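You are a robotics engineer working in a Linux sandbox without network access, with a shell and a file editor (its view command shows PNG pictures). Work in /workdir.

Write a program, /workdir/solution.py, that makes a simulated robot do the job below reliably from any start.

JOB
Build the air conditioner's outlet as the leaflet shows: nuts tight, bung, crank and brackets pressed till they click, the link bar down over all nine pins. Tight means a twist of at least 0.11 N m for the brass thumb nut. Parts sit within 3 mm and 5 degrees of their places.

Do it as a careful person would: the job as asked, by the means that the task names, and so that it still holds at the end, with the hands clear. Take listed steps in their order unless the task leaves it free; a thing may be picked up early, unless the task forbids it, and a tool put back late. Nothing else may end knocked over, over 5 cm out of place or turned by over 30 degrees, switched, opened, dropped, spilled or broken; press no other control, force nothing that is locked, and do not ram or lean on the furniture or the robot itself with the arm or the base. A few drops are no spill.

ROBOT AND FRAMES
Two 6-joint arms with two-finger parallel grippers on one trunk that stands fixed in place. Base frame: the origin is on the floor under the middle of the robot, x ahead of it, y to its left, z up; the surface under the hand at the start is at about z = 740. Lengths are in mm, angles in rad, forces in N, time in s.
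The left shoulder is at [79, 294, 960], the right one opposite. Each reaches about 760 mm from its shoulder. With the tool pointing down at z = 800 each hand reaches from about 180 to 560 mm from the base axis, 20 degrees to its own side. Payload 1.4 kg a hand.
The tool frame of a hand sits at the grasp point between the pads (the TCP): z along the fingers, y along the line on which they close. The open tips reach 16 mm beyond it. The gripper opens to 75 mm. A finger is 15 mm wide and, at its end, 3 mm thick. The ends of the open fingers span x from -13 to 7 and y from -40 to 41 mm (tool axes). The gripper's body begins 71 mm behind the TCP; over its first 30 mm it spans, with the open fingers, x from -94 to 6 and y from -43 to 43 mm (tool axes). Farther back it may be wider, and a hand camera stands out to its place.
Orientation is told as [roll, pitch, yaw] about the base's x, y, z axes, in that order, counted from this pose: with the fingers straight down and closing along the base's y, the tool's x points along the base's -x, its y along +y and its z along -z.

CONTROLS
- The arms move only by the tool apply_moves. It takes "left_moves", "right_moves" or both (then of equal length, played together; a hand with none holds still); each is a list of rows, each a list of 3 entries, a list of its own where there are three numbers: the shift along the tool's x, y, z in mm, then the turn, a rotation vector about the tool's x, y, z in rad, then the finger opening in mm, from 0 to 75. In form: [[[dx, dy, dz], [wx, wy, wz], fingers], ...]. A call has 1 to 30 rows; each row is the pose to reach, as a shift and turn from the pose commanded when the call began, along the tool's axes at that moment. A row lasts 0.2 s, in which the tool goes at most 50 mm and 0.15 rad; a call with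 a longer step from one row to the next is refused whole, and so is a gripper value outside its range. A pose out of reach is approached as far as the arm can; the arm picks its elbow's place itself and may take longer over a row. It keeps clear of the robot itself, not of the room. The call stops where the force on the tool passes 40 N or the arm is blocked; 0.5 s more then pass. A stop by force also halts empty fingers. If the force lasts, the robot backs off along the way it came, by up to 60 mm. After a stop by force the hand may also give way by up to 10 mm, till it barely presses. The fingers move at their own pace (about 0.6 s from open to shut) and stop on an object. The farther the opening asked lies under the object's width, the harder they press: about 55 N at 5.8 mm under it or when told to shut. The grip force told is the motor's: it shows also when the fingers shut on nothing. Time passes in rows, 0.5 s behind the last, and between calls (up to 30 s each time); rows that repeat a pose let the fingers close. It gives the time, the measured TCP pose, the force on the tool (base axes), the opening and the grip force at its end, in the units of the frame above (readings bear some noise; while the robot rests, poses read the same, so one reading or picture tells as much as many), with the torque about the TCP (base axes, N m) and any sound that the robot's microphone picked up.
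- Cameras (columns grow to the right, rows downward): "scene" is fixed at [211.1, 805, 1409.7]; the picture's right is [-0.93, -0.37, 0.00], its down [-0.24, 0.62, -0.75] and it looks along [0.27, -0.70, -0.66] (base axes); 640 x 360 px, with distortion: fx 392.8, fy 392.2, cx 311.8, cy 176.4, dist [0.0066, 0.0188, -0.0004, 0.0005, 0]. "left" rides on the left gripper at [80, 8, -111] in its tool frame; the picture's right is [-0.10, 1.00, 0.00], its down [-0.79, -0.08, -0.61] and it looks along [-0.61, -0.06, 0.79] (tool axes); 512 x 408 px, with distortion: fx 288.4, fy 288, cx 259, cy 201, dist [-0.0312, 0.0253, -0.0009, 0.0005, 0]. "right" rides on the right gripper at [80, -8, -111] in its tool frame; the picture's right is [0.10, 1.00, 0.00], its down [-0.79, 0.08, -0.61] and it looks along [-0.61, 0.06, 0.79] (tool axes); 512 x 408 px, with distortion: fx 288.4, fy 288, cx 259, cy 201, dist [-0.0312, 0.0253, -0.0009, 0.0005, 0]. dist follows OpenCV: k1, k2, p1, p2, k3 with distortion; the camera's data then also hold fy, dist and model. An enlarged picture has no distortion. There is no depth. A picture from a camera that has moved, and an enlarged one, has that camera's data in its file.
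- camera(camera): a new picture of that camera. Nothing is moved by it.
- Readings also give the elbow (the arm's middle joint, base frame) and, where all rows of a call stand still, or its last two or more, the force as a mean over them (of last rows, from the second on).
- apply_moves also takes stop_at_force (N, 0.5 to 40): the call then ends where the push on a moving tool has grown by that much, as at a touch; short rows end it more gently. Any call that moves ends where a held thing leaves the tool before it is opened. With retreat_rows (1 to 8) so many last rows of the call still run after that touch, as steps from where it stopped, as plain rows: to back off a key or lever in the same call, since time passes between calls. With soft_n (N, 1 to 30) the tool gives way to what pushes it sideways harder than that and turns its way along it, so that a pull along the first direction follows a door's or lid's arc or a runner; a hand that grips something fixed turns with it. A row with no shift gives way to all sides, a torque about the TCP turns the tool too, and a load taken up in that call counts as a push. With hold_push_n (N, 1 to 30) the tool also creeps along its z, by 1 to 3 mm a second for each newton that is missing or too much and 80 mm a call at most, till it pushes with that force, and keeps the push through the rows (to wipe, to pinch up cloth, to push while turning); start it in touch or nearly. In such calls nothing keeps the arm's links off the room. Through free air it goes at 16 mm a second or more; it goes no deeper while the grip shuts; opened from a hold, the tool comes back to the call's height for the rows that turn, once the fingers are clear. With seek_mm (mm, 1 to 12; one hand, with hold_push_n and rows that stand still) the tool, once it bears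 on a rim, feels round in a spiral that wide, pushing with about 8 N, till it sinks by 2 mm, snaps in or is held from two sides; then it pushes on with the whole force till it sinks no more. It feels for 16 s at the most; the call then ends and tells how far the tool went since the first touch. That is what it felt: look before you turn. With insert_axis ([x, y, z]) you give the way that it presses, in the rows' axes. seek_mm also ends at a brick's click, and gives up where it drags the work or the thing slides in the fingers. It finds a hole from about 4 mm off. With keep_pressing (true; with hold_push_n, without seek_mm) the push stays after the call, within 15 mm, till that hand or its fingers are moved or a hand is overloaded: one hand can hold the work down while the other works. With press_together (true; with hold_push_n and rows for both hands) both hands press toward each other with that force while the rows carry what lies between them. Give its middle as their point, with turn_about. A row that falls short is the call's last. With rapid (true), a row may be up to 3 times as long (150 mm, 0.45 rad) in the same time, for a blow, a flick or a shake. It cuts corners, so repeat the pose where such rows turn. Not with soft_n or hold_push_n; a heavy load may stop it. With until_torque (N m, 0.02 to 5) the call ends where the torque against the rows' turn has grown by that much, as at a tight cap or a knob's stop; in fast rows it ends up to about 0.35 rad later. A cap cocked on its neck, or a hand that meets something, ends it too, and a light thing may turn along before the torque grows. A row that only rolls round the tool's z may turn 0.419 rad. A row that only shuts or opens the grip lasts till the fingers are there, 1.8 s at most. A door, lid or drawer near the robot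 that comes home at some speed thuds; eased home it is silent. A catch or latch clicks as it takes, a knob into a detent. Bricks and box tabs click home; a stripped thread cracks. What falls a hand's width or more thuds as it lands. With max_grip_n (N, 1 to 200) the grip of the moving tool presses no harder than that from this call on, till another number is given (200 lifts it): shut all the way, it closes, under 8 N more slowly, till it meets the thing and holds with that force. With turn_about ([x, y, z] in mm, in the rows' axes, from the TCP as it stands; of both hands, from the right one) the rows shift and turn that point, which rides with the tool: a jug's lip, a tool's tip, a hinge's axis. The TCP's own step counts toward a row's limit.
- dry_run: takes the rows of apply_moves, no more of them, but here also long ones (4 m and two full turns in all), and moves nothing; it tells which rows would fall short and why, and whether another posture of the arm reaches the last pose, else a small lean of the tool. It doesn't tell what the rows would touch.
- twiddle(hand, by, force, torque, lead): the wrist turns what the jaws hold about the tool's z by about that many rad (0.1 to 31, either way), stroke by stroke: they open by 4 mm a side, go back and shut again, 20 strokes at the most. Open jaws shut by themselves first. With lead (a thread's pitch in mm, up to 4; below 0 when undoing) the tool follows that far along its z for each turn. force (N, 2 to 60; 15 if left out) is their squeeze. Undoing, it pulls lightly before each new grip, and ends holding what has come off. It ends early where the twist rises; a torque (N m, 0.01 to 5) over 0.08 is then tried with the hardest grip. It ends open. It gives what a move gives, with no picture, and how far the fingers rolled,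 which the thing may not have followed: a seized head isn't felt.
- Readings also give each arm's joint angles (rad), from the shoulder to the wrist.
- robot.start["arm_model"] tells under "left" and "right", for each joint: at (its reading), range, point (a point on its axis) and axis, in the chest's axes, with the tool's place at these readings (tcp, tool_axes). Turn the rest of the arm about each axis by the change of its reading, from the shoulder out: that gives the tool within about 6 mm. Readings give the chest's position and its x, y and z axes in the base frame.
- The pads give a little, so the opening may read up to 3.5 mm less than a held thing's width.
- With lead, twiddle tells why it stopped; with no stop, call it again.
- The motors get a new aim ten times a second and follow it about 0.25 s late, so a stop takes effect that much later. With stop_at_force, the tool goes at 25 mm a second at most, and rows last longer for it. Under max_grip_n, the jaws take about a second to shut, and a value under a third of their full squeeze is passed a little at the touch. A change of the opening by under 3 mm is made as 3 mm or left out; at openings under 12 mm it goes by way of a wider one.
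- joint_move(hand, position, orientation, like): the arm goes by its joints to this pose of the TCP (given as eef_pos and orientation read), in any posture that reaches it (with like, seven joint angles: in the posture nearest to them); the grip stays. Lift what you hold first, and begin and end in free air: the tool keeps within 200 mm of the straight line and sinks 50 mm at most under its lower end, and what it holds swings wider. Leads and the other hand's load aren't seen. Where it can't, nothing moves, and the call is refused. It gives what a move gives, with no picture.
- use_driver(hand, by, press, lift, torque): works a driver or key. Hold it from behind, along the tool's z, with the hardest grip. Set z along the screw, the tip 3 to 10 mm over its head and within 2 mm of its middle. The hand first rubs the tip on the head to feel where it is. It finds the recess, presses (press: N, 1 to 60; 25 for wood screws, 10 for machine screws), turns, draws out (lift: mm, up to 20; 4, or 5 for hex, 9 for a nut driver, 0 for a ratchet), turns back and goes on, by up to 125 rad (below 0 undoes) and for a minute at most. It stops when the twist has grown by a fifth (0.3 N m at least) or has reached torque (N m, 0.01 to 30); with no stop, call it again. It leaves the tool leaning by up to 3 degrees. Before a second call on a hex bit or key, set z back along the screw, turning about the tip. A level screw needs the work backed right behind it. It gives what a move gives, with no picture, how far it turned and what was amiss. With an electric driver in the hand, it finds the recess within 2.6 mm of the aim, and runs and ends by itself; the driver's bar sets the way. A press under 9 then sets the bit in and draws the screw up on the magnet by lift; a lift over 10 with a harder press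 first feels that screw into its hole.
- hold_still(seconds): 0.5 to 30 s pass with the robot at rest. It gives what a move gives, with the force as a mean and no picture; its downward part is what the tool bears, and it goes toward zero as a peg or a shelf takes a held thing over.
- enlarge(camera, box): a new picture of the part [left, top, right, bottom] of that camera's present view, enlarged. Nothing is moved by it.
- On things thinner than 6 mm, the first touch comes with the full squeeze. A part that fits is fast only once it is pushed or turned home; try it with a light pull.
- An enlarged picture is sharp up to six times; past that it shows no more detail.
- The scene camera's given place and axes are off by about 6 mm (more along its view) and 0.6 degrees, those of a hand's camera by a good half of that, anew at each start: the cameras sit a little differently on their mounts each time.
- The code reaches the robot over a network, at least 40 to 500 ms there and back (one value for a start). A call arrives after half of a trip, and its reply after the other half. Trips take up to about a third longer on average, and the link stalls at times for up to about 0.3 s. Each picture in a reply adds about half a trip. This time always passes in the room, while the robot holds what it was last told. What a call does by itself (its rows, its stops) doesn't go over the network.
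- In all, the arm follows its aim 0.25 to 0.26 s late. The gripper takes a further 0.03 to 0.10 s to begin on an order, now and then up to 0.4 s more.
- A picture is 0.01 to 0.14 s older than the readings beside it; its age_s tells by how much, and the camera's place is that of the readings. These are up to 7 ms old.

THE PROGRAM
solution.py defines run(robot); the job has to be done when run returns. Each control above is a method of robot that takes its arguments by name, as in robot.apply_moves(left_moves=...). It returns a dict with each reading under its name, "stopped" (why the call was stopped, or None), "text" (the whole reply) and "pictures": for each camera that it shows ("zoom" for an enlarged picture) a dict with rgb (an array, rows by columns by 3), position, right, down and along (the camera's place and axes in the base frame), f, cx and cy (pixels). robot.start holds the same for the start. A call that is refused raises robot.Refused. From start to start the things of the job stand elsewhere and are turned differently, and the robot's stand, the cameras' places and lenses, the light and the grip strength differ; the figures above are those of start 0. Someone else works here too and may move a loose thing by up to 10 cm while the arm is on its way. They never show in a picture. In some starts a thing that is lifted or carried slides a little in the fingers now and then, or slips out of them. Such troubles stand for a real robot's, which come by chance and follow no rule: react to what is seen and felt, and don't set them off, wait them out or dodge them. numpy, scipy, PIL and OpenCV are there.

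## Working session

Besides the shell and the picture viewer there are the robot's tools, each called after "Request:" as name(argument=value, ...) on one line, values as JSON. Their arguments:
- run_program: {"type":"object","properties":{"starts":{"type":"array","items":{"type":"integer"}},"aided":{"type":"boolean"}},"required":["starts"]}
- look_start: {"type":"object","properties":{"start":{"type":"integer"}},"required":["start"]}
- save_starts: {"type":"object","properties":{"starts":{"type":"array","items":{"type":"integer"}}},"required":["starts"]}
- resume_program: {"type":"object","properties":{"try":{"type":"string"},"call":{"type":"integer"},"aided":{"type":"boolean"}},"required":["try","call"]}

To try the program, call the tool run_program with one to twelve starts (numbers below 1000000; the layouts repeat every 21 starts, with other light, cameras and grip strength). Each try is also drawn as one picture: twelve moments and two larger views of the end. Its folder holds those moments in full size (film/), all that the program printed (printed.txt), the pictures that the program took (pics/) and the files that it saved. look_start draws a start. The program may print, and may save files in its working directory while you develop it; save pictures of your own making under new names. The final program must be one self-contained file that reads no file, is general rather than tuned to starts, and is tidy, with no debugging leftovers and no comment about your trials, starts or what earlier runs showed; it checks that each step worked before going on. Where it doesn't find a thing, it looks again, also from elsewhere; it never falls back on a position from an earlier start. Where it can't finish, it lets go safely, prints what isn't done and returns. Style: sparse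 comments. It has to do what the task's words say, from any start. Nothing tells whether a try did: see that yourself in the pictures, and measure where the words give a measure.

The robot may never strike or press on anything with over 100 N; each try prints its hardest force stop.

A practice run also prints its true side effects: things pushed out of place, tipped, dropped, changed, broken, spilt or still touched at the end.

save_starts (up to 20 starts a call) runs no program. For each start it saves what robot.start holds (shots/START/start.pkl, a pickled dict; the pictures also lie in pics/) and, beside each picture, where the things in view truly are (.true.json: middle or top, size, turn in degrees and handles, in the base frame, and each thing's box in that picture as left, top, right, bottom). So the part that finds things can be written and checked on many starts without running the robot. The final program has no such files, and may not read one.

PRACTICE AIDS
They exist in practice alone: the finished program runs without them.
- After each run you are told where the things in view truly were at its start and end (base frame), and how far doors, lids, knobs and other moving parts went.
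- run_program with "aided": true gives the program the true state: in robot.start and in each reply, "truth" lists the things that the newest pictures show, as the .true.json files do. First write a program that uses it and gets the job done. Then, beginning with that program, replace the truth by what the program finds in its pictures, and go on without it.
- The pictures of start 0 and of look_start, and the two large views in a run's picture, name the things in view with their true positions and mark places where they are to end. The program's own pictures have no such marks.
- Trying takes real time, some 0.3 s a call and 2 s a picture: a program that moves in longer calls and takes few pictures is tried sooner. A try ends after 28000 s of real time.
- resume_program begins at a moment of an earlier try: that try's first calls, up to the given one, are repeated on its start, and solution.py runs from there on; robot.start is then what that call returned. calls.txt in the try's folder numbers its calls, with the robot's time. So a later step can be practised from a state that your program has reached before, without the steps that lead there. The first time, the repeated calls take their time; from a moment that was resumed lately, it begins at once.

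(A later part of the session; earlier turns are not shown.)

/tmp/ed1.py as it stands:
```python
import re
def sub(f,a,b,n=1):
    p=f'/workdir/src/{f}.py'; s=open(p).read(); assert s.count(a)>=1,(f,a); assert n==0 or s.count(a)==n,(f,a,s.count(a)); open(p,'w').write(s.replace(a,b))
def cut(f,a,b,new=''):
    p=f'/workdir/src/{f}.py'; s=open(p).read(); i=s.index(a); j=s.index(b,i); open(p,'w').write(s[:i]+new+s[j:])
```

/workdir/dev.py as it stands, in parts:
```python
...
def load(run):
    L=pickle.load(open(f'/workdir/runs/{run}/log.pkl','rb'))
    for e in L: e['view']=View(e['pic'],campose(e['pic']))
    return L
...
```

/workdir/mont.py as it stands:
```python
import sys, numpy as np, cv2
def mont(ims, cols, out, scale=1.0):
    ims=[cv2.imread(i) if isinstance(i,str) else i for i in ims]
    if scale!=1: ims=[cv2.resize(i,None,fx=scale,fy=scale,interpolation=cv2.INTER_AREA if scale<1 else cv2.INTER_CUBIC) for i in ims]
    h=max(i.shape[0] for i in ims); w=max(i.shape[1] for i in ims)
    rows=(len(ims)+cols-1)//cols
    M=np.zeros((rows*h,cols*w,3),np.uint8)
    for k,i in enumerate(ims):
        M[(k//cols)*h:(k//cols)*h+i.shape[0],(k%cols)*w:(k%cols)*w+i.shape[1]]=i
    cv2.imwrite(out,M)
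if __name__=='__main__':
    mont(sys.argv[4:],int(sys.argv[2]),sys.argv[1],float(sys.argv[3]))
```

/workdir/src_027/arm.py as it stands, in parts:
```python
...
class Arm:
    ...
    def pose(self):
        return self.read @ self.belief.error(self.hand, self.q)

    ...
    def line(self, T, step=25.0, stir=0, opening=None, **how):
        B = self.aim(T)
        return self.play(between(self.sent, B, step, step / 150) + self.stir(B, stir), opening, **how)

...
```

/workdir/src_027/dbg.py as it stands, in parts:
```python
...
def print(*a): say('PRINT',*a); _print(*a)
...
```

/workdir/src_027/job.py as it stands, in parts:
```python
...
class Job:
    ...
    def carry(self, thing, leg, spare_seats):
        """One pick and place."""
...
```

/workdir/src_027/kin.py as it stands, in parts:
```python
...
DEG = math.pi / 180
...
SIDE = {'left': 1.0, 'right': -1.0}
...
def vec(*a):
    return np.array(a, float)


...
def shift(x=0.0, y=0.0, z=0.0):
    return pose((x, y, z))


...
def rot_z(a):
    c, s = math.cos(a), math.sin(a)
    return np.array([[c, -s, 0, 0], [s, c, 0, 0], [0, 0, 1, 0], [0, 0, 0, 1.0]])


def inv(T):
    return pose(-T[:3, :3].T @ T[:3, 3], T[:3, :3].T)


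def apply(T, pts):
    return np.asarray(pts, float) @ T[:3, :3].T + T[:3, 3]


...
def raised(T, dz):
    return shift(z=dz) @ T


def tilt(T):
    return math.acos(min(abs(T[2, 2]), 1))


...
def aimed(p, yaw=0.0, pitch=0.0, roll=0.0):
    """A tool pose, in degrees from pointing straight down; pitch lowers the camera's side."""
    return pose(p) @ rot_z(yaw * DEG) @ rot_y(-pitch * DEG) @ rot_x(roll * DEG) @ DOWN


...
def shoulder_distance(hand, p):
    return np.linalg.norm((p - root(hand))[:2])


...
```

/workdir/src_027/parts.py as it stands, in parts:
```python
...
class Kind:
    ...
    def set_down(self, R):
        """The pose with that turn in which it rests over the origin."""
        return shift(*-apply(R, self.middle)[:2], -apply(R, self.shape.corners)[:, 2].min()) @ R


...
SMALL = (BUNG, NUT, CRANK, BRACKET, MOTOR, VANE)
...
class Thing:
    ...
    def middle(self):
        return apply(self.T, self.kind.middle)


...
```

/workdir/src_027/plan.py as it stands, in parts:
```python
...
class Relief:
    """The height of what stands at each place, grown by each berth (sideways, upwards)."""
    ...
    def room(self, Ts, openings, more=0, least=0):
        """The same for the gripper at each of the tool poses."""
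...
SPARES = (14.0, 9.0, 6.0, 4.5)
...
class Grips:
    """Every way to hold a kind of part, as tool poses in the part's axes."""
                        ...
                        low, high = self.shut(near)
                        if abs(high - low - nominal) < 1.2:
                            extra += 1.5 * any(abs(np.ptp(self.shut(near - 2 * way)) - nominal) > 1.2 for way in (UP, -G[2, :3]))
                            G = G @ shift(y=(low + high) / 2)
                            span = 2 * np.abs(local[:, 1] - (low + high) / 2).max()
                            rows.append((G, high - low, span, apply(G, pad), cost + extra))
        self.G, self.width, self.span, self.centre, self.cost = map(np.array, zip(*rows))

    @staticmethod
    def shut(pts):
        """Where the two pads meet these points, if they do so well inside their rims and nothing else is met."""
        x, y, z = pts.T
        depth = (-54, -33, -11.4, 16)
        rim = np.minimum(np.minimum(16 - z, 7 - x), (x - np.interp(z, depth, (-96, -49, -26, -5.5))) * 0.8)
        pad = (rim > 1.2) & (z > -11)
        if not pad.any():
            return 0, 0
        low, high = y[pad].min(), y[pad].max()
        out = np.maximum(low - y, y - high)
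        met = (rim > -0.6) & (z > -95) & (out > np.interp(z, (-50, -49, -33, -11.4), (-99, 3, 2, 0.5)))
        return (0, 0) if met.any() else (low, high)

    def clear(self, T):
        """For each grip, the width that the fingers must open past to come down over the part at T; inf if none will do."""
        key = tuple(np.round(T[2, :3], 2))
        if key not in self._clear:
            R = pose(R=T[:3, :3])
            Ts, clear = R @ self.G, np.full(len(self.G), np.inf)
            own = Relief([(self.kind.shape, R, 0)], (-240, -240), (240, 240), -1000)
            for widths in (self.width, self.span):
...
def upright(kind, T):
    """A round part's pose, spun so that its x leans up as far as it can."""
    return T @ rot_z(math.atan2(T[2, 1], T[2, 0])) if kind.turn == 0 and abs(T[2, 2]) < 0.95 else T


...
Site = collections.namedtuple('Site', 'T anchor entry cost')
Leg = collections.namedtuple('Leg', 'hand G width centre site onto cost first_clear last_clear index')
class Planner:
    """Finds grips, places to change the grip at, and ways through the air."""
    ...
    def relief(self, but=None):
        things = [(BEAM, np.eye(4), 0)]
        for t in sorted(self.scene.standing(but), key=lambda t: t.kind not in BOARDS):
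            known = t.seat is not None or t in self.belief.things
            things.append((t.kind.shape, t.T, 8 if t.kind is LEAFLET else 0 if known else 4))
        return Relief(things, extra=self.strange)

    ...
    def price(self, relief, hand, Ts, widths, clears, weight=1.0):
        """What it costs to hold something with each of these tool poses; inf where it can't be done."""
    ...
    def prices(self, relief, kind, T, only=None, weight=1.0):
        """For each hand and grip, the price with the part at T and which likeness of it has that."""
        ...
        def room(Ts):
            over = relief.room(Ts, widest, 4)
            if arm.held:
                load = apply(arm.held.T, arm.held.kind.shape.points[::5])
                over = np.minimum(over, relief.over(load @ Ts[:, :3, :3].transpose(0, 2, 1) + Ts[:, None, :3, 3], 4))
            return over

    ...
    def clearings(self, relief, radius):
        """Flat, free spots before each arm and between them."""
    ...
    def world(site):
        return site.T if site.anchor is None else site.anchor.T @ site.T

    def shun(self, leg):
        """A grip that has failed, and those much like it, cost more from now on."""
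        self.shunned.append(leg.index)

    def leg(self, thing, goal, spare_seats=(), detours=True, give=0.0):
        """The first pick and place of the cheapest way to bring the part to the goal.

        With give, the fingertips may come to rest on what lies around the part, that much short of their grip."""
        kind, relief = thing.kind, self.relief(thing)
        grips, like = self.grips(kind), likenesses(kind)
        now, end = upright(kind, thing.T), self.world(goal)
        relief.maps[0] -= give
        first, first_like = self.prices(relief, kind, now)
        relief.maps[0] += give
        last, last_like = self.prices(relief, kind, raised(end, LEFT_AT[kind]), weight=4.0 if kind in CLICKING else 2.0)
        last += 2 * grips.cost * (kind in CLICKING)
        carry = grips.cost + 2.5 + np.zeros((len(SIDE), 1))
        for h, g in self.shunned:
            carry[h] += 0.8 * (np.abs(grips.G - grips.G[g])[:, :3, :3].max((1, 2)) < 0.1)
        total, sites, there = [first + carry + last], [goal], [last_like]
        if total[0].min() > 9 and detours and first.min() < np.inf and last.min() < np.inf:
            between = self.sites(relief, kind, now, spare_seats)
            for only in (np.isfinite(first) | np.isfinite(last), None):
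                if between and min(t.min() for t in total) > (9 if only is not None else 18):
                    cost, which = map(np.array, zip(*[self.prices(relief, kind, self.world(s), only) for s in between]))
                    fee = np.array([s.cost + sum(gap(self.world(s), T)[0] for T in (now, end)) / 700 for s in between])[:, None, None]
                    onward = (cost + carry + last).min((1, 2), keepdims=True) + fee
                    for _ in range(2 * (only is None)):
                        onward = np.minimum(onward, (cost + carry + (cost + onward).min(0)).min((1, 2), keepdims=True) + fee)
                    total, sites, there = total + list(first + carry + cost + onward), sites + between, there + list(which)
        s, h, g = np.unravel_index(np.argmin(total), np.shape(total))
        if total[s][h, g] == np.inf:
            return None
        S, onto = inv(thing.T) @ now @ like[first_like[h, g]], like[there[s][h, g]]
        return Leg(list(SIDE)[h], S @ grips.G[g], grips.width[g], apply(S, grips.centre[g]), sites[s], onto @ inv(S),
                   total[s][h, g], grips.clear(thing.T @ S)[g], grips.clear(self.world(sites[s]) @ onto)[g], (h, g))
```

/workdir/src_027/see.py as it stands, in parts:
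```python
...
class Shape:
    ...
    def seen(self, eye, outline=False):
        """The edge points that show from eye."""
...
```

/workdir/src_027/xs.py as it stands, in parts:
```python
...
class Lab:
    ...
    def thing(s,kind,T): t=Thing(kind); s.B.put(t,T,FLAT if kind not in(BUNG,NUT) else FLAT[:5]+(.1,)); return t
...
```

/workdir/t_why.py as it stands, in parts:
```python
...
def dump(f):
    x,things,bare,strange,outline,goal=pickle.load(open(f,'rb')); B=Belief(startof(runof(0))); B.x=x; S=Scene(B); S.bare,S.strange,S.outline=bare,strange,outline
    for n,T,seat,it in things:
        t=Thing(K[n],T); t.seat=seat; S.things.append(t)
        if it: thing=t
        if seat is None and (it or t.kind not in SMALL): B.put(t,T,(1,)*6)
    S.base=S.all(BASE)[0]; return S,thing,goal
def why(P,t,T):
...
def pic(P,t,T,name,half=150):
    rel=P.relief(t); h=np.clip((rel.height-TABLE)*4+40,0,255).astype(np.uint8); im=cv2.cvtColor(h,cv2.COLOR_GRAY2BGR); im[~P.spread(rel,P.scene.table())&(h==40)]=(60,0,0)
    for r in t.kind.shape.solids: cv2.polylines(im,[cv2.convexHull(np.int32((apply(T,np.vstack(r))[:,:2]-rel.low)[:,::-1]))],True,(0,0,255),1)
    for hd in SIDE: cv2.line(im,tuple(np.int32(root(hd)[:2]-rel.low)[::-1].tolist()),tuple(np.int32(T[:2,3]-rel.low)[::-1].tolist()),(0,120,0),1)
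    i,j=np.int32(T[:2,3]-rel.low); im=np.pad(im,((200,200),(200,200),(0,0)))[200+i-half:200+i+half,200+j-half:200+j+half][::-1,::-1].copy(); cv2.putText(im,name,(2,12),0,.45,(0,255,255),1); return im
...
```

```bash
cd /workdir; for s in 7 8 14 19; do echo "== $s"; grep 'LAID\|FOUND\|carry\|pull\|PRINT\|FITTED' runs/027_start$s/out.txt | sed 's/  */ /g;s/^ //' | cut -d' ' -f2- | cut -c1-130 | grep -v 'carry vane left w2.5' | head -22; done; grep -A14 ' pull ' runs/027_start3/out.txt | grep -v trim | cut -c1-130 | head -34;  grep -A16 ' pull ' runs/027_start0/out.txt | grep -v trim | cut -c1-130 | sed -n 1,30p; ls runs/027_start1/*.pkl runs/027_start2/*.pkl | head -30 | xargs -n1 basename | xargs
```

```text
== 7
c130 LAID [514.9 179.3 773.5] 740.0
c132 FOUND ['[535.1 182.8 756.2] y-112 t90']
c135 carry vane right w46.2 cost13.8 from [528.2 138.7 762. ] y-105 t52 to [ 554.2 -146.8 788.5] y95 t40 base
c162 carry vane right w2.5 cost4.1 from [ 549.1 -139.3 794. ] y-175 t30 to [535.3 19.7 793.8] y-175 t30 base
c186 FITTED vane base [531.6 -43.7 739.5] y-85 t0
c210 LAID [445.6 251.6 778.6] 755.257568359375
c212 FOUND ['[421.7 225.1 767.6] y85 t81']
c215 carry vane left w46.2 cost21.8 from [440.3 241.9 775.7] y-140 t3 to [496.3 232.2 775.9] y-82 t3 table
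c239 carry vane left w46.2 cost13.5 from [494.8 239. 771.4] y95 t59 to [372.2 251.6 777.1] y65 t40 vane block
c259 PRINT again: the vane does not get to its place as it is held
c263 carry vane left w46.2 cost14.3 from [495.9 239.3 772.7] y-84 t39 to [447.7 217.8 775.4] y-175 t60 vane block
c313 FITTED vane base [532.6 -44.7 739.4] y-85 t0
c333 LAID [522.8 107.7 773.6] 754.2086181640625
c336 FOUND ['[535.8 100. 750.9] y-11 t31']
c350 PRINT again: the vane is not where it seemed to be
c359 carry vane left w46.2 cost8.9 from [526.4 108.8 785.8] y161 t22 to [534. 212.2 781.5] y55 t10 vane block
c411 FITTED vane base [532.9 -44.2 739.4] y-85 t0
== 8
c73 LAID [503.4 340.9 773.5] 755.30810546875
c77 FOUND ['[522.1 321.9 767. ] y-158 t81']
c83 carry vane left w46.2 cost22.1 from [490.6 333.2 773.5] y154 t53 to [470.1 344.7 786.1] y-55 t45 table
c109 PRINT again: the vane is not where it seemed to be
c116 carry vane left w46.2 cost21.6 from [456.8 353.4 775.5] y128 t3 to [477.9 323.5 775.9] y112 t3 table
c138 carry vane left w46.2 cost13.7 from [472.7 335.6 771.3] y116 t59 to [508.8 326.5 777.2] y-65 t40 vane block
c189 FITTED vane base [468.3 29. 739.5] y-87 t0
c209 LAID [502.8 443.5 773.5] 740.0
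c217 FOUND ['[528.9 432. 750.7] y-135 t82']
c223 carry vane left w46.2 cost22.4 from [506.4 429.9 760.9] y179 t18 to [316.8 332.5 776.1] y127 t19 table
c249 carry vane left w46.2 cost12.7 from [310.3 339. 771.4] y125 t58 to [432.7 353. 777.2] y96 t40 vane block
c304 FITTED vane base [469. 30.2 739.5] y-87 t0
c324 LAID [463.4 498.3 773.5] 740.0
c332 FOUND []
c371 FITTED vane base [468.7 30.6 739.4] y-87 t0
== 14
c58 carry bracket left w37.3 cost21.4 from [617.3 68.2 757.8] y-170 t40 to [494. 263.7 761.5] y90 t40 table
c85 carry bracket left w30.0 cost12.5 from [486.8 266.3 762.9] y120 t50 to [336.5 65.4 784.3] y30 t40 table
c108 carry bracket left w30.0 cost2.5 from [350.1 73.9 784.1] y-150 t0 to [488.7 294.2 780.8] y90 t0 base
c143 FITTED bracket base [528. 101.2 739.6] y-90 t0
c147 PRINT again: the bracket is not where it seemed to be
c150 carry bracket right w30.0 cost11.9 from [ 287.2 -228.3 758.5] y-82 t30 to [ 297.8 -278.7 775.1] y-120 t60 table
c173 carry bracket right w30.0 cost2.5 from [ 304.6 -265.2 776.5] y-120 t0 to [489.7 -94. 780.8] y90 t0 base
c208 FITTED bracket base [529.1 99.7 739.6] y-90 t0
c231 LAID [421.3 365.7 778.5] 755.19140625
c233 FOUND ['[442.7 383.4 768. ] y-18 t81']
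c236 carry vane left w46.2 cost21.6 from [425.2 378.6 775.7] y-159 t3 to [489.9 363.5 775.7] y112 t3 table
c259 carry vane left w46.2 cost13.1 from [485.6 374.4 771.4] y116 t59 to [518.4 366.5 777. ] y-63 t40 vane block
c310 FITTED vane base [528.1 99.7 739.5] y-89 t0
c333 LAID [549.3 410.7 778.6] 755.2792358398438
c335 FOUND ['[552.8 446.6 765.5] y18 t82']
c341 carry vane left w4.4 cost15.4 from [533.3 375.7 772.4] y-120 t46 to [557.1 216.9 815.5] y-90 t40 base
c364 FITTED vane base [528.4 100.5 739.4] y-90 t0
c384 LAID [333. 385.9 773.5] 755.30224609375
c386 FOUND ['[339.8 373.1 764.2] y-158 t67']
c398 carry vane left w46.2 cost22.8 from [316. 372.3 771. ] y171 t21 to [485.1 366.2 775.8] y98 t3 table
c420 carry vane left w46.2 cost13.5 from [483.5 377.7 772.7] y-84 t39 to [517.9 348.5 775.4] y-113 t60 vane block
c470 FITTED vane base [528.4 100.2 739.4] y-89 t0
== 19
c53 PRINT again: the bracket is not where it seemed to be
c60 carry bracket left w35.0 cost20.5 from [658.2 76. 760.1] y168 t40 to [488. 85.7 763.8] y90 t40 table
c87 carry bracket left w30.0 cost11.9 from [476.5 71. 761.3] y180 t45 to [338.2 330. 782.5] y-60 t45 table
c111 carry bracket left w30.0 cost2.5 from [342.9 317.3 791.5] y-60 t0 to [472.4 225.8 780.6] y93 t0 base
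c144 FITTED bracket base [521.8 33.3 739.6] y-87 t0
c149 carry bracket right w30.0 cost16.5 from [ 632. -285.1 759.6] y147 t30 to [ 421.1 -260. 774.3] y180 t30 table
c174 carry bracket right w30.0 cost9.9 from [ 411.6 -258.5 770.2] y-180 t60 to [ 493.7 -173.4 773.6] y93 t30 base
c210 FITTED bracket base [527.7 29.4 739.5] y-88 t0
J.go(arm,best,8,2); J.release(arm,12); J.scene.forget(t); J.lost[VANE].append(vec(*p[:2],TABLE)); say('LAID',p,fl)
 233 c110  pull bracket 12 ('right', '[ 761.4 -375.3  766.2] y-75 t54', array([-80.,   0.,   0.]))
 237 c111     ! r F [ 8.7 -1.  -1.1] M [-0.02, 0.07, -0.04] z845.2 w 0.0
 240 c112     ! r F [ 7.9 -0.6 -2.1] M [0.07, -0.02, 0.0] z794.7 w 0.0
 242 c113     ! r F [ 2.3 -0.7  0.2] M [0.02, -0.01, -0.03] z792.0 w 0.0
 242 c114     v52 see bracket 0.95/100 s4 [ 0.5  3.4  0.7  0.1 -0.2  0.5] 
 245 c115     ! r F [-5.5  0.8  2.1] M [-0.01, 0.02, 0.0] z770.2 w 0.0
 247 c116     ! r F [-5.1  0.5  1.6] M [-0.01, -0.05, -0.02] z770.0 w 0.0
 250 c117     ! r F [-6.   1.1  3.6] M [0.02, 0.02, -0.01] z763.6 w 0.0
 257 c118     ! r F [ 0.4  0.  -0.4] M [-0.01, 0.01, 0.02] z754.6 w 0.0
 258 c119     ! r F [-1.2  0.2 -0.6] M [0.01, -0.01, -0.04] z754.7 w 0.0
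 260 c120     ! r F [ 0.6  0.1 -1.4] M [-0.04, -0.06, 0.07] z783.2 w 0.0
 265 c123   forget bracket [ 685.4 -391.4  746.1] y170 t90
--
 283 c132  pull bracket 13 ('right', '[ 764.3 -376.7  766.1] y-75 t54', array([-80.,   0.,   0.]))
 288 c133     ! r F [ 1.4 -0.4  1.1] M [-0.01, -0.02, -0.04] z845.4 w 0.0
 291 c134     ! r F [-13.1   3.3   2. ] M [0.01, -0.07, -0.08] z793.0 w 0.0
 293 c135     ! r F [-2.   0.8  0.3] M [0.03, -0.01, -0.01] z790.0 w 0.0
 293 c136     v60 see bracket 0.97/103 s2 [ 1.4 -2.3  1.4  0.2 -0.3 -0.2] 
 296 c137     ! r F [-2.2  1.   0.5] M [0.01, 0.02, -0.01] z768.3 w 0.0
 299 c138     ! r F [-2.8  0.4  2.5] M [0.01, 0.03, -0.02] z763.5 w 0.0
 306 c139     ! r F [ 4.4 -0.9  1.6] M [-0.01, -0.06, -0.04] z763.7 w 0.0
 306 c140     ! r F [ 2.9  0.2 -0.4] M [-0.04, -0.05, -0.03] z763.7 w 0.0
 309 c141     ! r F [ 0.3 -0.5 -1.9] M [0.0, -0.03, -0.02] z792.9 w 0.0
 315 c145     v62 see bracket 0.96/101 s0 [-0.2  0.  -0.  -0.2 -0.6  0. ] 
 315 c145   examine bracket True [ 684.8 -393.2  745.9] y158 t90 w1.26
 200 c85  pull vane 14 ('left', '[749.8 227.9 763.7] y-105 t48', array([-80.,   0.,   0.]))
 204 c86     ! l F [-3.6 -0.3 -0.6] M [-0.02, -0.03, -0.02] z921.7 w 0.0
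 207 c87     ! l F [-6.   2.1  0.7] M [-0.01, 0.09, -0.02] z802.0 w 0.0
 209 c88     ! l F [ 0.2 -0.8  1.3] M [-0.04, 0.03, 0.01] z790.8 w 0.0
 209 c89     v40 see vane 0.58/126 s2 [ 1.  -2.  -0.2 -0.1  0.2  0.2] 
 213 c90     ! l F [-9.6  0.9  2. ] M [0.01, -0.05, -0.03] z764.9 w 0.0
 215 c91     ! l F [ 2.4 -0.2 -0.1] M [-0.02, 0.03, -0.05] z767.5 w 0.0
 217 c92     ! l F [ 3.7 -0.2 -0.3] M [0.02, -0.02, 0.0] z766.4 w 0.0
 220 c93     ! l F [ 7.5 -1.7  1.5] M [0.03, 0.06, -0.01] z760.5 w 0.0
 227 c94     ! l F [0.  1.5 0.3] M [0.0, -0.07, 0.01] z755.1 w 0.0
 228 c95     ! l F [ 3.7 -0.4 -2.8] M [-0.04, -0.05, 0.02] z755.7 w 0.0
 231 c96     ! l F [ 2.  -0.7 -0.8] M [0.04, -0.02, 0.0] z786.3 w 0.0
 236 c99   forget vane [646.9 215.6 750.4] y56 t81
 236 c99   forget vane [646.9 215.6 750.4] y56 t81
--
 262 c113  pull vane 13 ('left', '[741.9 228.3 762.2] y-75 t40', array([-80.,   0.,   0.]))
 267 c114     ! l F [ 2.1  0.2 -0.7] M [0.01, -0.01, -0.03] z921.3 w 0.0
 272 c115     ! l F [-9.4  1.4  1.3] M [-0.01, 0.05, 0.01] z803.1 w 0.0
 274 c116     ! l F [ 5.5 -0.3 -0.9] M [0.0, 0.05, 0.01] z785.5 w 0.0
 274 c117     v50 see vane 0.60/128 s1 [ 1.2 -0.8  1.4 -0.1  0.1 -0. ] 
 278 c118     ! l F [-6.2  1.   1.5] M [-0.03, 0.04, -0.03] z766.4 w 0.0
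 280 c119     ! l F [10.   0.  -1.7] M [-0.01, 0.05, -0.04] z764.7 w 0.0
 282 c120     ! l F [ 3.2 -1.  -0.1] M [-0.03, 0.02, 0.03] z765.8 w 0.0
 285 c121     ! l F [-0.2  0.6  2.9] M [0.01, 0.06, -0.05] z758.3 w 0.0
 292 c122     ! l F [ 2.9 -0.5 -0.5] M [0.01, -0.02, 0.01] z753.7 w 0.0
 293 c123     ! l F [ 4.2 -0.1 -0.5] M [0.01, -0.05, 0.03] z753.7 w 0.0
 296 c124     ! l F [ 3.6  0.  -1.1] M [-0.01, -0.04, 0.02] z783.5 w 0.0
 303 c127   forget vane [640.3 215.7 750.4] y53 t82
 303 c127   forget vane [640.3 215.7 750.4] y53 t82
--
fits.pkl nogrip240.pkl nogrip246.pkl nogrip252.pkl nogrip258.pkl nogrip264.pkl nogrip270.pkl nogrip276.pkl nogrip282.pkl nogrip288.pkl nogrip294.pkl fits.pkl nogrip404.pkl nogrip416.pkl nogrip428.pkl nogrip440.pkl nogrip452.pkl nogrip464.pkl nogrip473.pkl nogrip485.pkl nogrip497.pkl nogrip534.pkl nogrip548.pkl nogrip562.pkl nogrip576.pkl nogrip590.pkl nogrip604.pkl nogrip618.pkl nogrip632.pkl nogrip646.pkl
```

```bash
cd /workdir; cat > t_w.py <<'P'
from t_why import *
ims=[]
for f in ('027_start1/nogrip240','027_start2/nogrip404'):
    S,t,g=dump(f'runs/{f}.pkl'); P=Planner(S); P.grips=GR.get; T=t.T; print(f,T[:3,3].round(),T[2,:3].round(2),why(P,t,T)); ims.append(cv2.resize(pic(P,t,T,f,100),(408,408)))
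    print(P.prices(P.relief(t),t.kind,T)[0].min())
cv2.imwrite('v/b.jpg',np.hstack(ims))
P
python t_w.py; grep -B8 -m1 ' pull ' runs/027_start1/out.txt | cut -c1-120;  grep -B8 -m1 ' pull ' runs/027_start2/out.txt | cut -c1-120
```

```text
027_start1/nogrip240 [510. 249. 752.] [ 0.97 -0.24 -0.  ] l r453 n569 reach437 room0 both0 allowed0 bestroom-12.2 bestease-9.00 | r r710 n569 reach0 room0 both0 allowed0 bestroom-99.0 bestease-9.00
inf
027_start2/nogrip404 [659. 265. 768.] [-0.89 -0.34 -0.3 ] l r600 n302 reach31 room116 both0 allowed0 bestroom-15.4 bestease0.00
inf
 547 c235       trim [ 0.5  0.1 -0.3] 0.1
 547 c236     v94 see base 0.85/134 s1 [ 0.1 -0.3 -0.2  0.  -0.  -0.1] 
 547 c237     v95 see vane 0.80/131 s0 [ 0.3 -0.1 -0.5 -0.1 -0.8  0.2] 
 547 c237   examine vane True [509.9 249.4 753.1] y-1 t90 w1.00
 553 c238       trim [-1.   0.1 -1.3] 0.4
 553 c239     v96 see base 0.97/207 s4 [ 1.1  1.4 -0.3  0.  -0.1  0.2] 
 553 c240     v97 see vane 0.83/156 s1 [-0.3  0.7  0.3 -0.1  0.7 -0.3] 
 553 c240  shortfall 0
 553 c240  pull vane 0 None
 810 c401     v161 see vane 0.60/134 s0 [-0.3 -2.5  0.5  0.5 -0.1  0.2] BAD
 810 c401   examine vane False [659.5 266.4 766.5] y88 t73 w0.00
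 818 c402       trim [0.2 0.8 0.1] 0.3
 818 c403     v162 see base 0.90/63 s8 [-0.5  2.8 -2.2  0.3 -0.  -0.1] 
 818 c403     v162 see vane block 1.00/146 s3 [ 0.1  0.4  0.8 -0.   0.   0.2] 
 818 c404     v163 see vane 0.87/134 s0 [ 0.  -0.  -0.1  0.   0.   0. ] 
 818 c404   examine vane True [659.2 265.  767.7] y90 t73 w1.00
 818 c404  shortfall 0
 818 c404  pull vane 0 None
```

```bash
cd /workdir; python mont.py v/a.jpg 3 1 runs/027_start1/v094.jpg runs/027_start1/v095.jpg runs/027_start1/v096.jpg runs/027_start2/v162.jpg runs/027_start2/v163.jpg v/b.jpg
```

```text
(no output)
```

View /workdir/v/a.jpg

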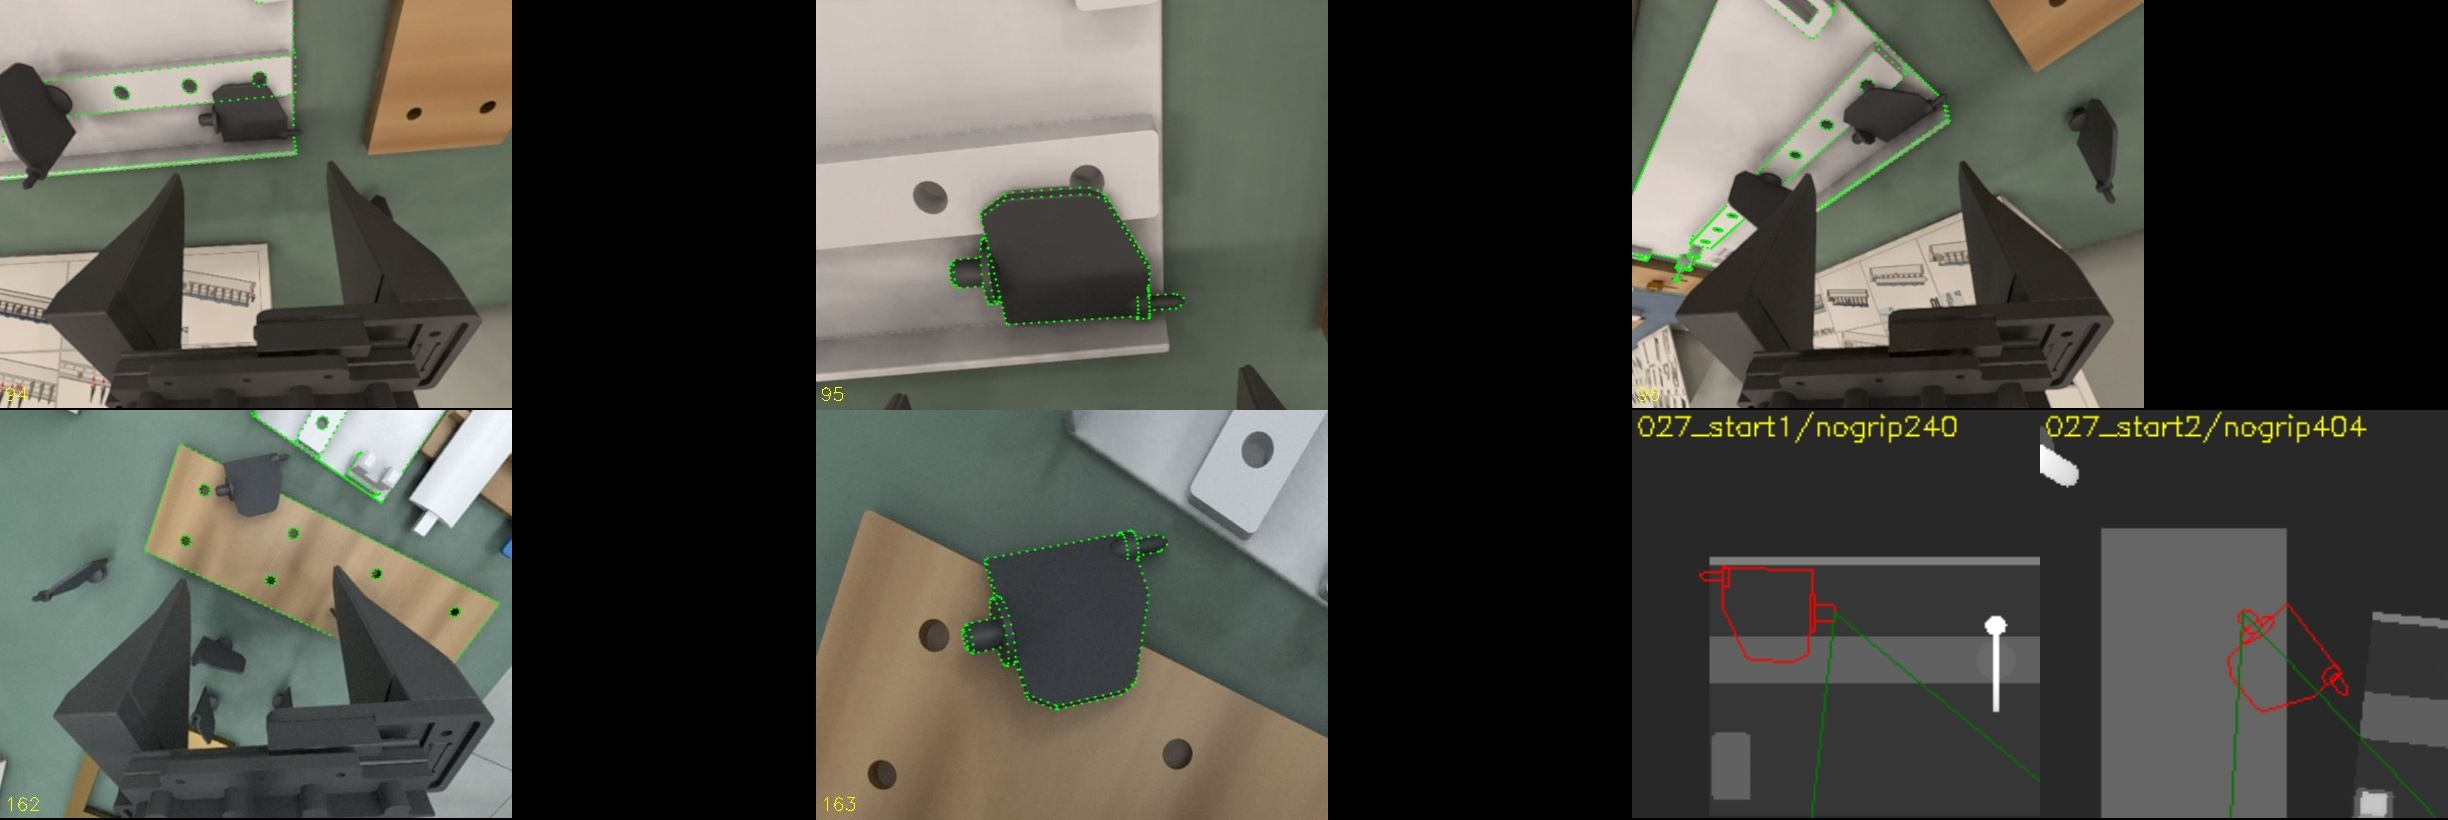

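```bash
cd /workdir; sed -n 1,176p src/kin.py | grep -n -A8 'def aimed\|def slack\|def raised\|def tilt\|def circle\|def level' | head -70; grep -n 'import' src/kin.py; ls runs/02[4-7]*/nogrip*.pkl | awk -F/ '{print $2}' | uniq -c | xargs
```

```text
90:def raised(T, dz):
91-    return shift(z=dz) @ T
92-
93-
94:def tilt(T):
95-    return math.acos(min(abs(T[2, 2]), 1))
96-
97-
98-DOWN = rot_y(math.pi)
99-
100-
101:def aimed(p, yaw=0.0, pitch=0.0, roll=0.0):
102-    """A tool pose, in degrees from pointing straight down; pitch lowers the camera's side."""
103-    return pose(p) @ rot_z(yaw * DEG) @ rot_y(-pitch * DEG) @ rot_x(roll * DEG) @ DOWN
104-
105-
106-# ---------------------------------------------------------------- kinematics
107-
108-Q_LOW = vec(-2.58, -1.536, 0.24, -1.536, -1.536, -2.059)
109-Q_HIGH = vec(2.58, 2.059, 3.054, 1.536, 1.536, 2.059)
--
156:def slack(q):
157-    """How far (rad) a posture is from the nearest joint limit or the stretched arm."""
158-    room = np.minimum(q - Q_LOW, Q_HIGH - q)
159-    room[..., 2] = np.minimum(1.8 * (math.cos(LEAST_BEND) - np.cos(q[..., 2] - BEND)), Q_HIGH[2] - q[..., 2])
160-    return room.min(-1)
161-
162-
163-def read_joints(hand, reply):
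164-    a = reply[hand + '_joint angles']
1:import collections
2:import contextlib
3:import copy
4:import functools
5:import math
6:import numpy as np
7:import cv2
8:from scipy.spatial.transform import Rotation
6 024_start20 2 024_start26 6 024_start29 5 024_start33 3 024_start37 2 025_start11 2 025_start14 2 025_start17 3 025_start19 24 025_start2 10 025_start4 18 025_start7 28 026_start45 22 026_start49 1 026_start57 1 026_start59 10 026_start62 7 027_start0 10 027_start1 20 027_start2 2 027_start3
```

```bash
cd /workdir; python - <<'P'
exec(open('/tmp/ed1.py').read())
sub('kin','import functools\n','import functools\nimport itertools\n')
cut('plan','''    @staticmethod
    def shut(pts):''','''        low, high = y[pad].min()''','''    @staticmethod
    def rim(pts):
        """How far the points lie within the fingers' outline, as seen along the closing line."""
        x, _, z = pts.T
        return np.minimum(np.minimum(16 - z, 7 - x), (x - np.interp(z, (-54, -33, -11.4, 16), (-96, -49, -26, -5.5))) * 0.8)

    @staticmethod
    def shut(pts):
        """Where the two pads meet these points, if they do so well inside their rims and nothing else is met."""
        (_, y, z), rim = pts.T, Grips.rim(pts)
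        pad = (rim > 1.2) & (z > -11)
        if not pad.any():
            return 0, 0
''')
cut('plan','''    def shun(self, leg):''','''    def leg(self, thing, goal''','''    def shun(self, leg):
        """A grip that has failed, and those much like it, cost more from now on."""
        self.shunned.append(leg.index)

    def dislike(self, hand, Gs):
        return sum(0.8 * (np.abs(Gs - G)[:, :3, :3].max((1, 2)) < 0.1) for h, G in self.shunned if h == hand) + np.zeros(len(Gs))

    def pinches(self, thing, relief):
        """Tool poses, as low as there is room, at which the fingers would shut on the part; with width and cost."""
        pts, rows = apply(thing.T, thing.kind.shape.points), []
        own = Relief([(thing.kind.shape, thing.T, 0)], floor=0)
        for yaw, pitch, roll, ahead in itertools.product(range(-180, 180, 10), (-30, -15, 0, 15, 30, 45, 55), (0, -15, 15),
                                                         (-16, -8, 0, 8, 16)):
            T = lowest = aimed(thing.middle() + apply(rot_z(yaw * DEG), (ahead, 0, -3)), yaw, pitch, roll) @ shift(z=-11)
            width = min(np.ptp(pts @ T[:3, 1]), 60)
            for _ in range(3):
                T = raised(lowest, max(0.2 - relief.room(np.array([lowest] * 2), width + vec(0, SPARES[2])).min(), 0))
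                local = apply(inv(T), pts)
                low, high = Grips.shut(local)
                lowest, T, width = *(A @ shift(y=(low + high) / 2) for A in (lowest, T)), high - low
            if 2 < width < 68 and own.room(T[None], width + SPARES[2])[0] > 0:
                near = local[Grips.rim(local) > 1.2]
                a, b = (near[np.abs(near[:, 1] - y) < 0.7][:, ::2] for y in (low, high))
                askew = np.linalg.norm(a[:, None] - b, axis=2).min() / width
                unsure = sum(abs(np.ptp(Grips.shut(local - 2 * way)) - width) > 1.2 for way in (T[2, :3], T[2, :3] * -1e-9 + (1, 0, 0), (-1, 0, 0)) for way in [vec(*way)])
                rows += [(T, width, 12 * askew + 1.5 * unsure)] * bool(askew < 0.35)
        return rows

    def rough_leg(self, thing):
        """Where none of the usual grips serves: any pinch that will lift the part, and a clearing to leave it in."""
        kind, relief, options = thing.kind, self.relief(thing), []
        rows = self.pinches(thing, relief)
        lying = kind.set_down(pose(R=thing.T[:3, :3]))
        sites = np.array([pose(spot) @ rot_z(a * DEG) @ lying for spot in self.clearings(relief, kind.radius + 5) for a in range(0, 360, 30)])
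        if not rows or not len(sites):
            return None
        Ts, widths, costs = map(np.array, zip(*rows))
        Gs = inv(thing.T) @ Ts
        for hand in SIDE:
            cost = costs + self.price(relief, hand, Ts, widths, widths) + 3 * self.dislike(hand, Gs)
            for i in [i for i in np.argsort(cost)[:5] if cost[i] < np.inf]:
                drop = max(1 - Relief([], floor=0).room((lying @ Gs[i])[None], widths[i] + SPARES[0])[0], 0)
                there, width = raised(sites, drop), np.full(len(sites), widths[i])
                total = cost[i] + drop / 3 + self.price(relief, hand, there @ Gs[i], width, width)
                total += np.abs([shoulder_distance(hand, T[:3, 3]) - 350 for T in there]) / 50
                options.append(Leg(hand, Gs[i], widths[i], apply(Gs[i], (0, 0, 11)), Site(there[total.argmin()], None, 0, 0),
                                   np.eye(4), total.min(), widths[i], widths[i], (hand, Gs[i])))
        return min((leg for leg in options if leg.cost < np.inf), key=lambda leg: leg.cost, default=None)

''')
sub('plan','''        carry = grips.cost + 2.5 + np.zeros((len(SIDE), 1))
        for h, g in self.shunned:
            carry[h] += 0.8 * (np.abs(grips.G - grips.G[g])[:, :3, :3].max((1, 2)) < 0.1)
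''','''        carry = np.array([grips.cost + 2.5 + self.dislike(hand, grips.G) for hand in SIDE])
''')
sub('plan',"grips.clear(self.world(sites[s]) @ onto)[g], (h, g))","grips.clear(self.world(sites[s]) @ onto)[g], (list(SIDE)[h], grips.G[g]))")
sub('plan',"for way in (T[2, :3], T[2, :3] * -1e-9 + (1, 0, 0), (-1, 0, 0)) for way in [vec(*way)])","for way in vec(T[2, :3], (1, 0, 0), (-1, 0, 0)))")
P
cat > t_w.py <<'P'
from t_why import *
import glob
def one(f):
    S,t,g=dump(f); P=Planner(S); P.grips=GR.get; T=upright(t.kind,t.T); t0=time.time()
    if t.kind not in SMALL: return f+' long'
    c=P.prices(P.relief(t),t.kind,T)[0].min()
    if c<np.inf: return f'{f} {t.kind.name} usual {c:.1f}'
    leg=P.rough_leg(t)
    return f'{f} {t.kind.name} {t.middle().round()} up{T[2,:3].round(1)} {time.time()-t0:.0f}s '+('NONE' if leg is None else '%s w%.1f c%.1f t%.0f to %s'%(leg.hand,leg.width,leg.cost,tilt(t.T@leg.G),leg.site.T[:3,3].round()))
if __name__=='__main__':
    from multiprocessing import Pool
    cv2.setNumThreads(1); fs=[];seen=[]
    for f in sorted(glob.glob('runs/02[4-7]*/nogrip*.pkl')):
        th=[x for x in pickle.load(open(f,'rb'))[1] if x[3]][0]
        if not any(d==f.split('/')[1] and np.linalg.norm(p-th[1][:3,3])<15 for d,p in seen): fs.append(f); seen.append((f.split('/')[1],th[1][:3,3]))
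    for r in Pool(2).imap(one,fs): print(r[5:],flush=True)
P
timeout 570 python t_w.py
```

```text
024_start20/nogrip54.pkl bung usual 0.5
024_start26/nogrip891.pkl vane usual 0.0
024_start29/nogrip260.pkl nut [ 479. -207.  750.] up[ 1. -0. -0.] 3s right w10.2 c3.6 t30 to [ 399. -263.  765.]
024_start33/nogrip371.pkl nut [ 539. -148.  750.] up[ 1. -0. -0.] 3s right w9.7 c5.0 t21 to [ 399. -214.  765.]
024_start33/nogrip374.pkl nut [ 543. -146.  751.] up[ 1.  -0.   0.1] 3s right w9.9 c3.1 t15 to [ 398. -208.  764.]
024_start37/nogrip728.pkl vane [522. 146. 780.] up[-0. -0.  1.] 3s NONE
025_start11/nogrip444.pkl crank [ 294. -310.  746.] up[ 1.  -0.1  0. ] 3s right w51.9 c1.9 t0 to [ 400. -248.  762.]
025_start14/nogrip527.pkl crank usual 0.8
025_start14/nogrip908.pkl bracket [630.  70. 746.] up[ 1. -0.  0.] 2s left w36.6 c9.1 t30 to [333.  85. 754.]
025_start17/nogrip60.pkl bung usual 0.8
025_start19/nogrip1041.pkl bracket [648. -14. 746.] up[ 1.  0. -0.] 2s right w32.1 c12.5 t47 to [ 415. -235.  763.]
025_start19/nogrip54.pkl bung [ 495. -247.  753.] up[ 1. -0. -0.] 3s right w11.8 c2.8 t15 to [ 419. -260.  764.]
025_start2/nogrip1026.pkl bung usual 0.0
025_start4/nogrip1162.pkl long
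025_start7/nogrip1002.pkl vane [663. -32. 745.] up[-1.   0.1 -0.1] 2s NONE
025_start7/nogrip1021.pkl vane [666. -47. 746.] up[-1.   0.1 -0.1] 3s right w55.3 c6.8 t45 to [ 443. -343.  767.]
025_start7/nogrip865.pkl vane [659.   6. 747.] up[-1.   0.1 -0.1] 2s NONE
025_start7/nogrip943.pkl vane [658. -10. 747.] up[-1.   0.1 -0.1] 2s NONE
026_start45/nogrip1097.pkl bracket [ 779. -377.  746.] up[1. 0. 0.] 3s NONE
026_start45/nogrip1149.pkl bracket [ 754. -394.  746.] up[1. 0. 0.] 3s NONE
026_start45/nogrip1458.pkl long
026_start45/nogrip1633.pkl long
026_start49/nogrip1254.pkl long
026_start49/nogrip1375.pkl long
026_start57/nogrip997.pkl long
026_start59/nogrip415.pkl nut [717. -82. 747.] up[-0. -0.  1.] 2s NONE
026_start62/nogrip1004.pkl vane [648. 333. 746.] up[-1.   0.1 -0.1] 3s left w59.4 c6.3 t30 to [466. 478. 752.]
026_start62/nogrip971.pkl vane [660. 306. 748.] up[-1.  -0.1 -0.1] 2s NONE
027_start0/nogrip113.pkl vane [751. 225. 745.] up[ 1.   0.1 -0.1] 3s left w46.4 c12.8 t47 to [644. 259. 752.]
027_start0/nogrip228.pkl vane [734. 221. 745.] up[ 1.   0.1 -0.1] 3s left w47.1 c7.7 t45 to [317. 486. 751.]
027_start1/nogrip240.pkl vane [510. 283. 753.] up[ 1.  -0.2 -0. ] 3s left w55.6 c6.6 t30 to [576. 479. 750.]
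027_start2/nogrip404.pkl vane [633. 247. 758.] up[-0.9 -0.3 -0.3] 3s left w55.7 c4.0 t33 to [438. 430. 768.]
027_start3/nogrip110.pkl bracket [ 780. -382.  746.] up[1. 0. 0.] 3s NONE
```

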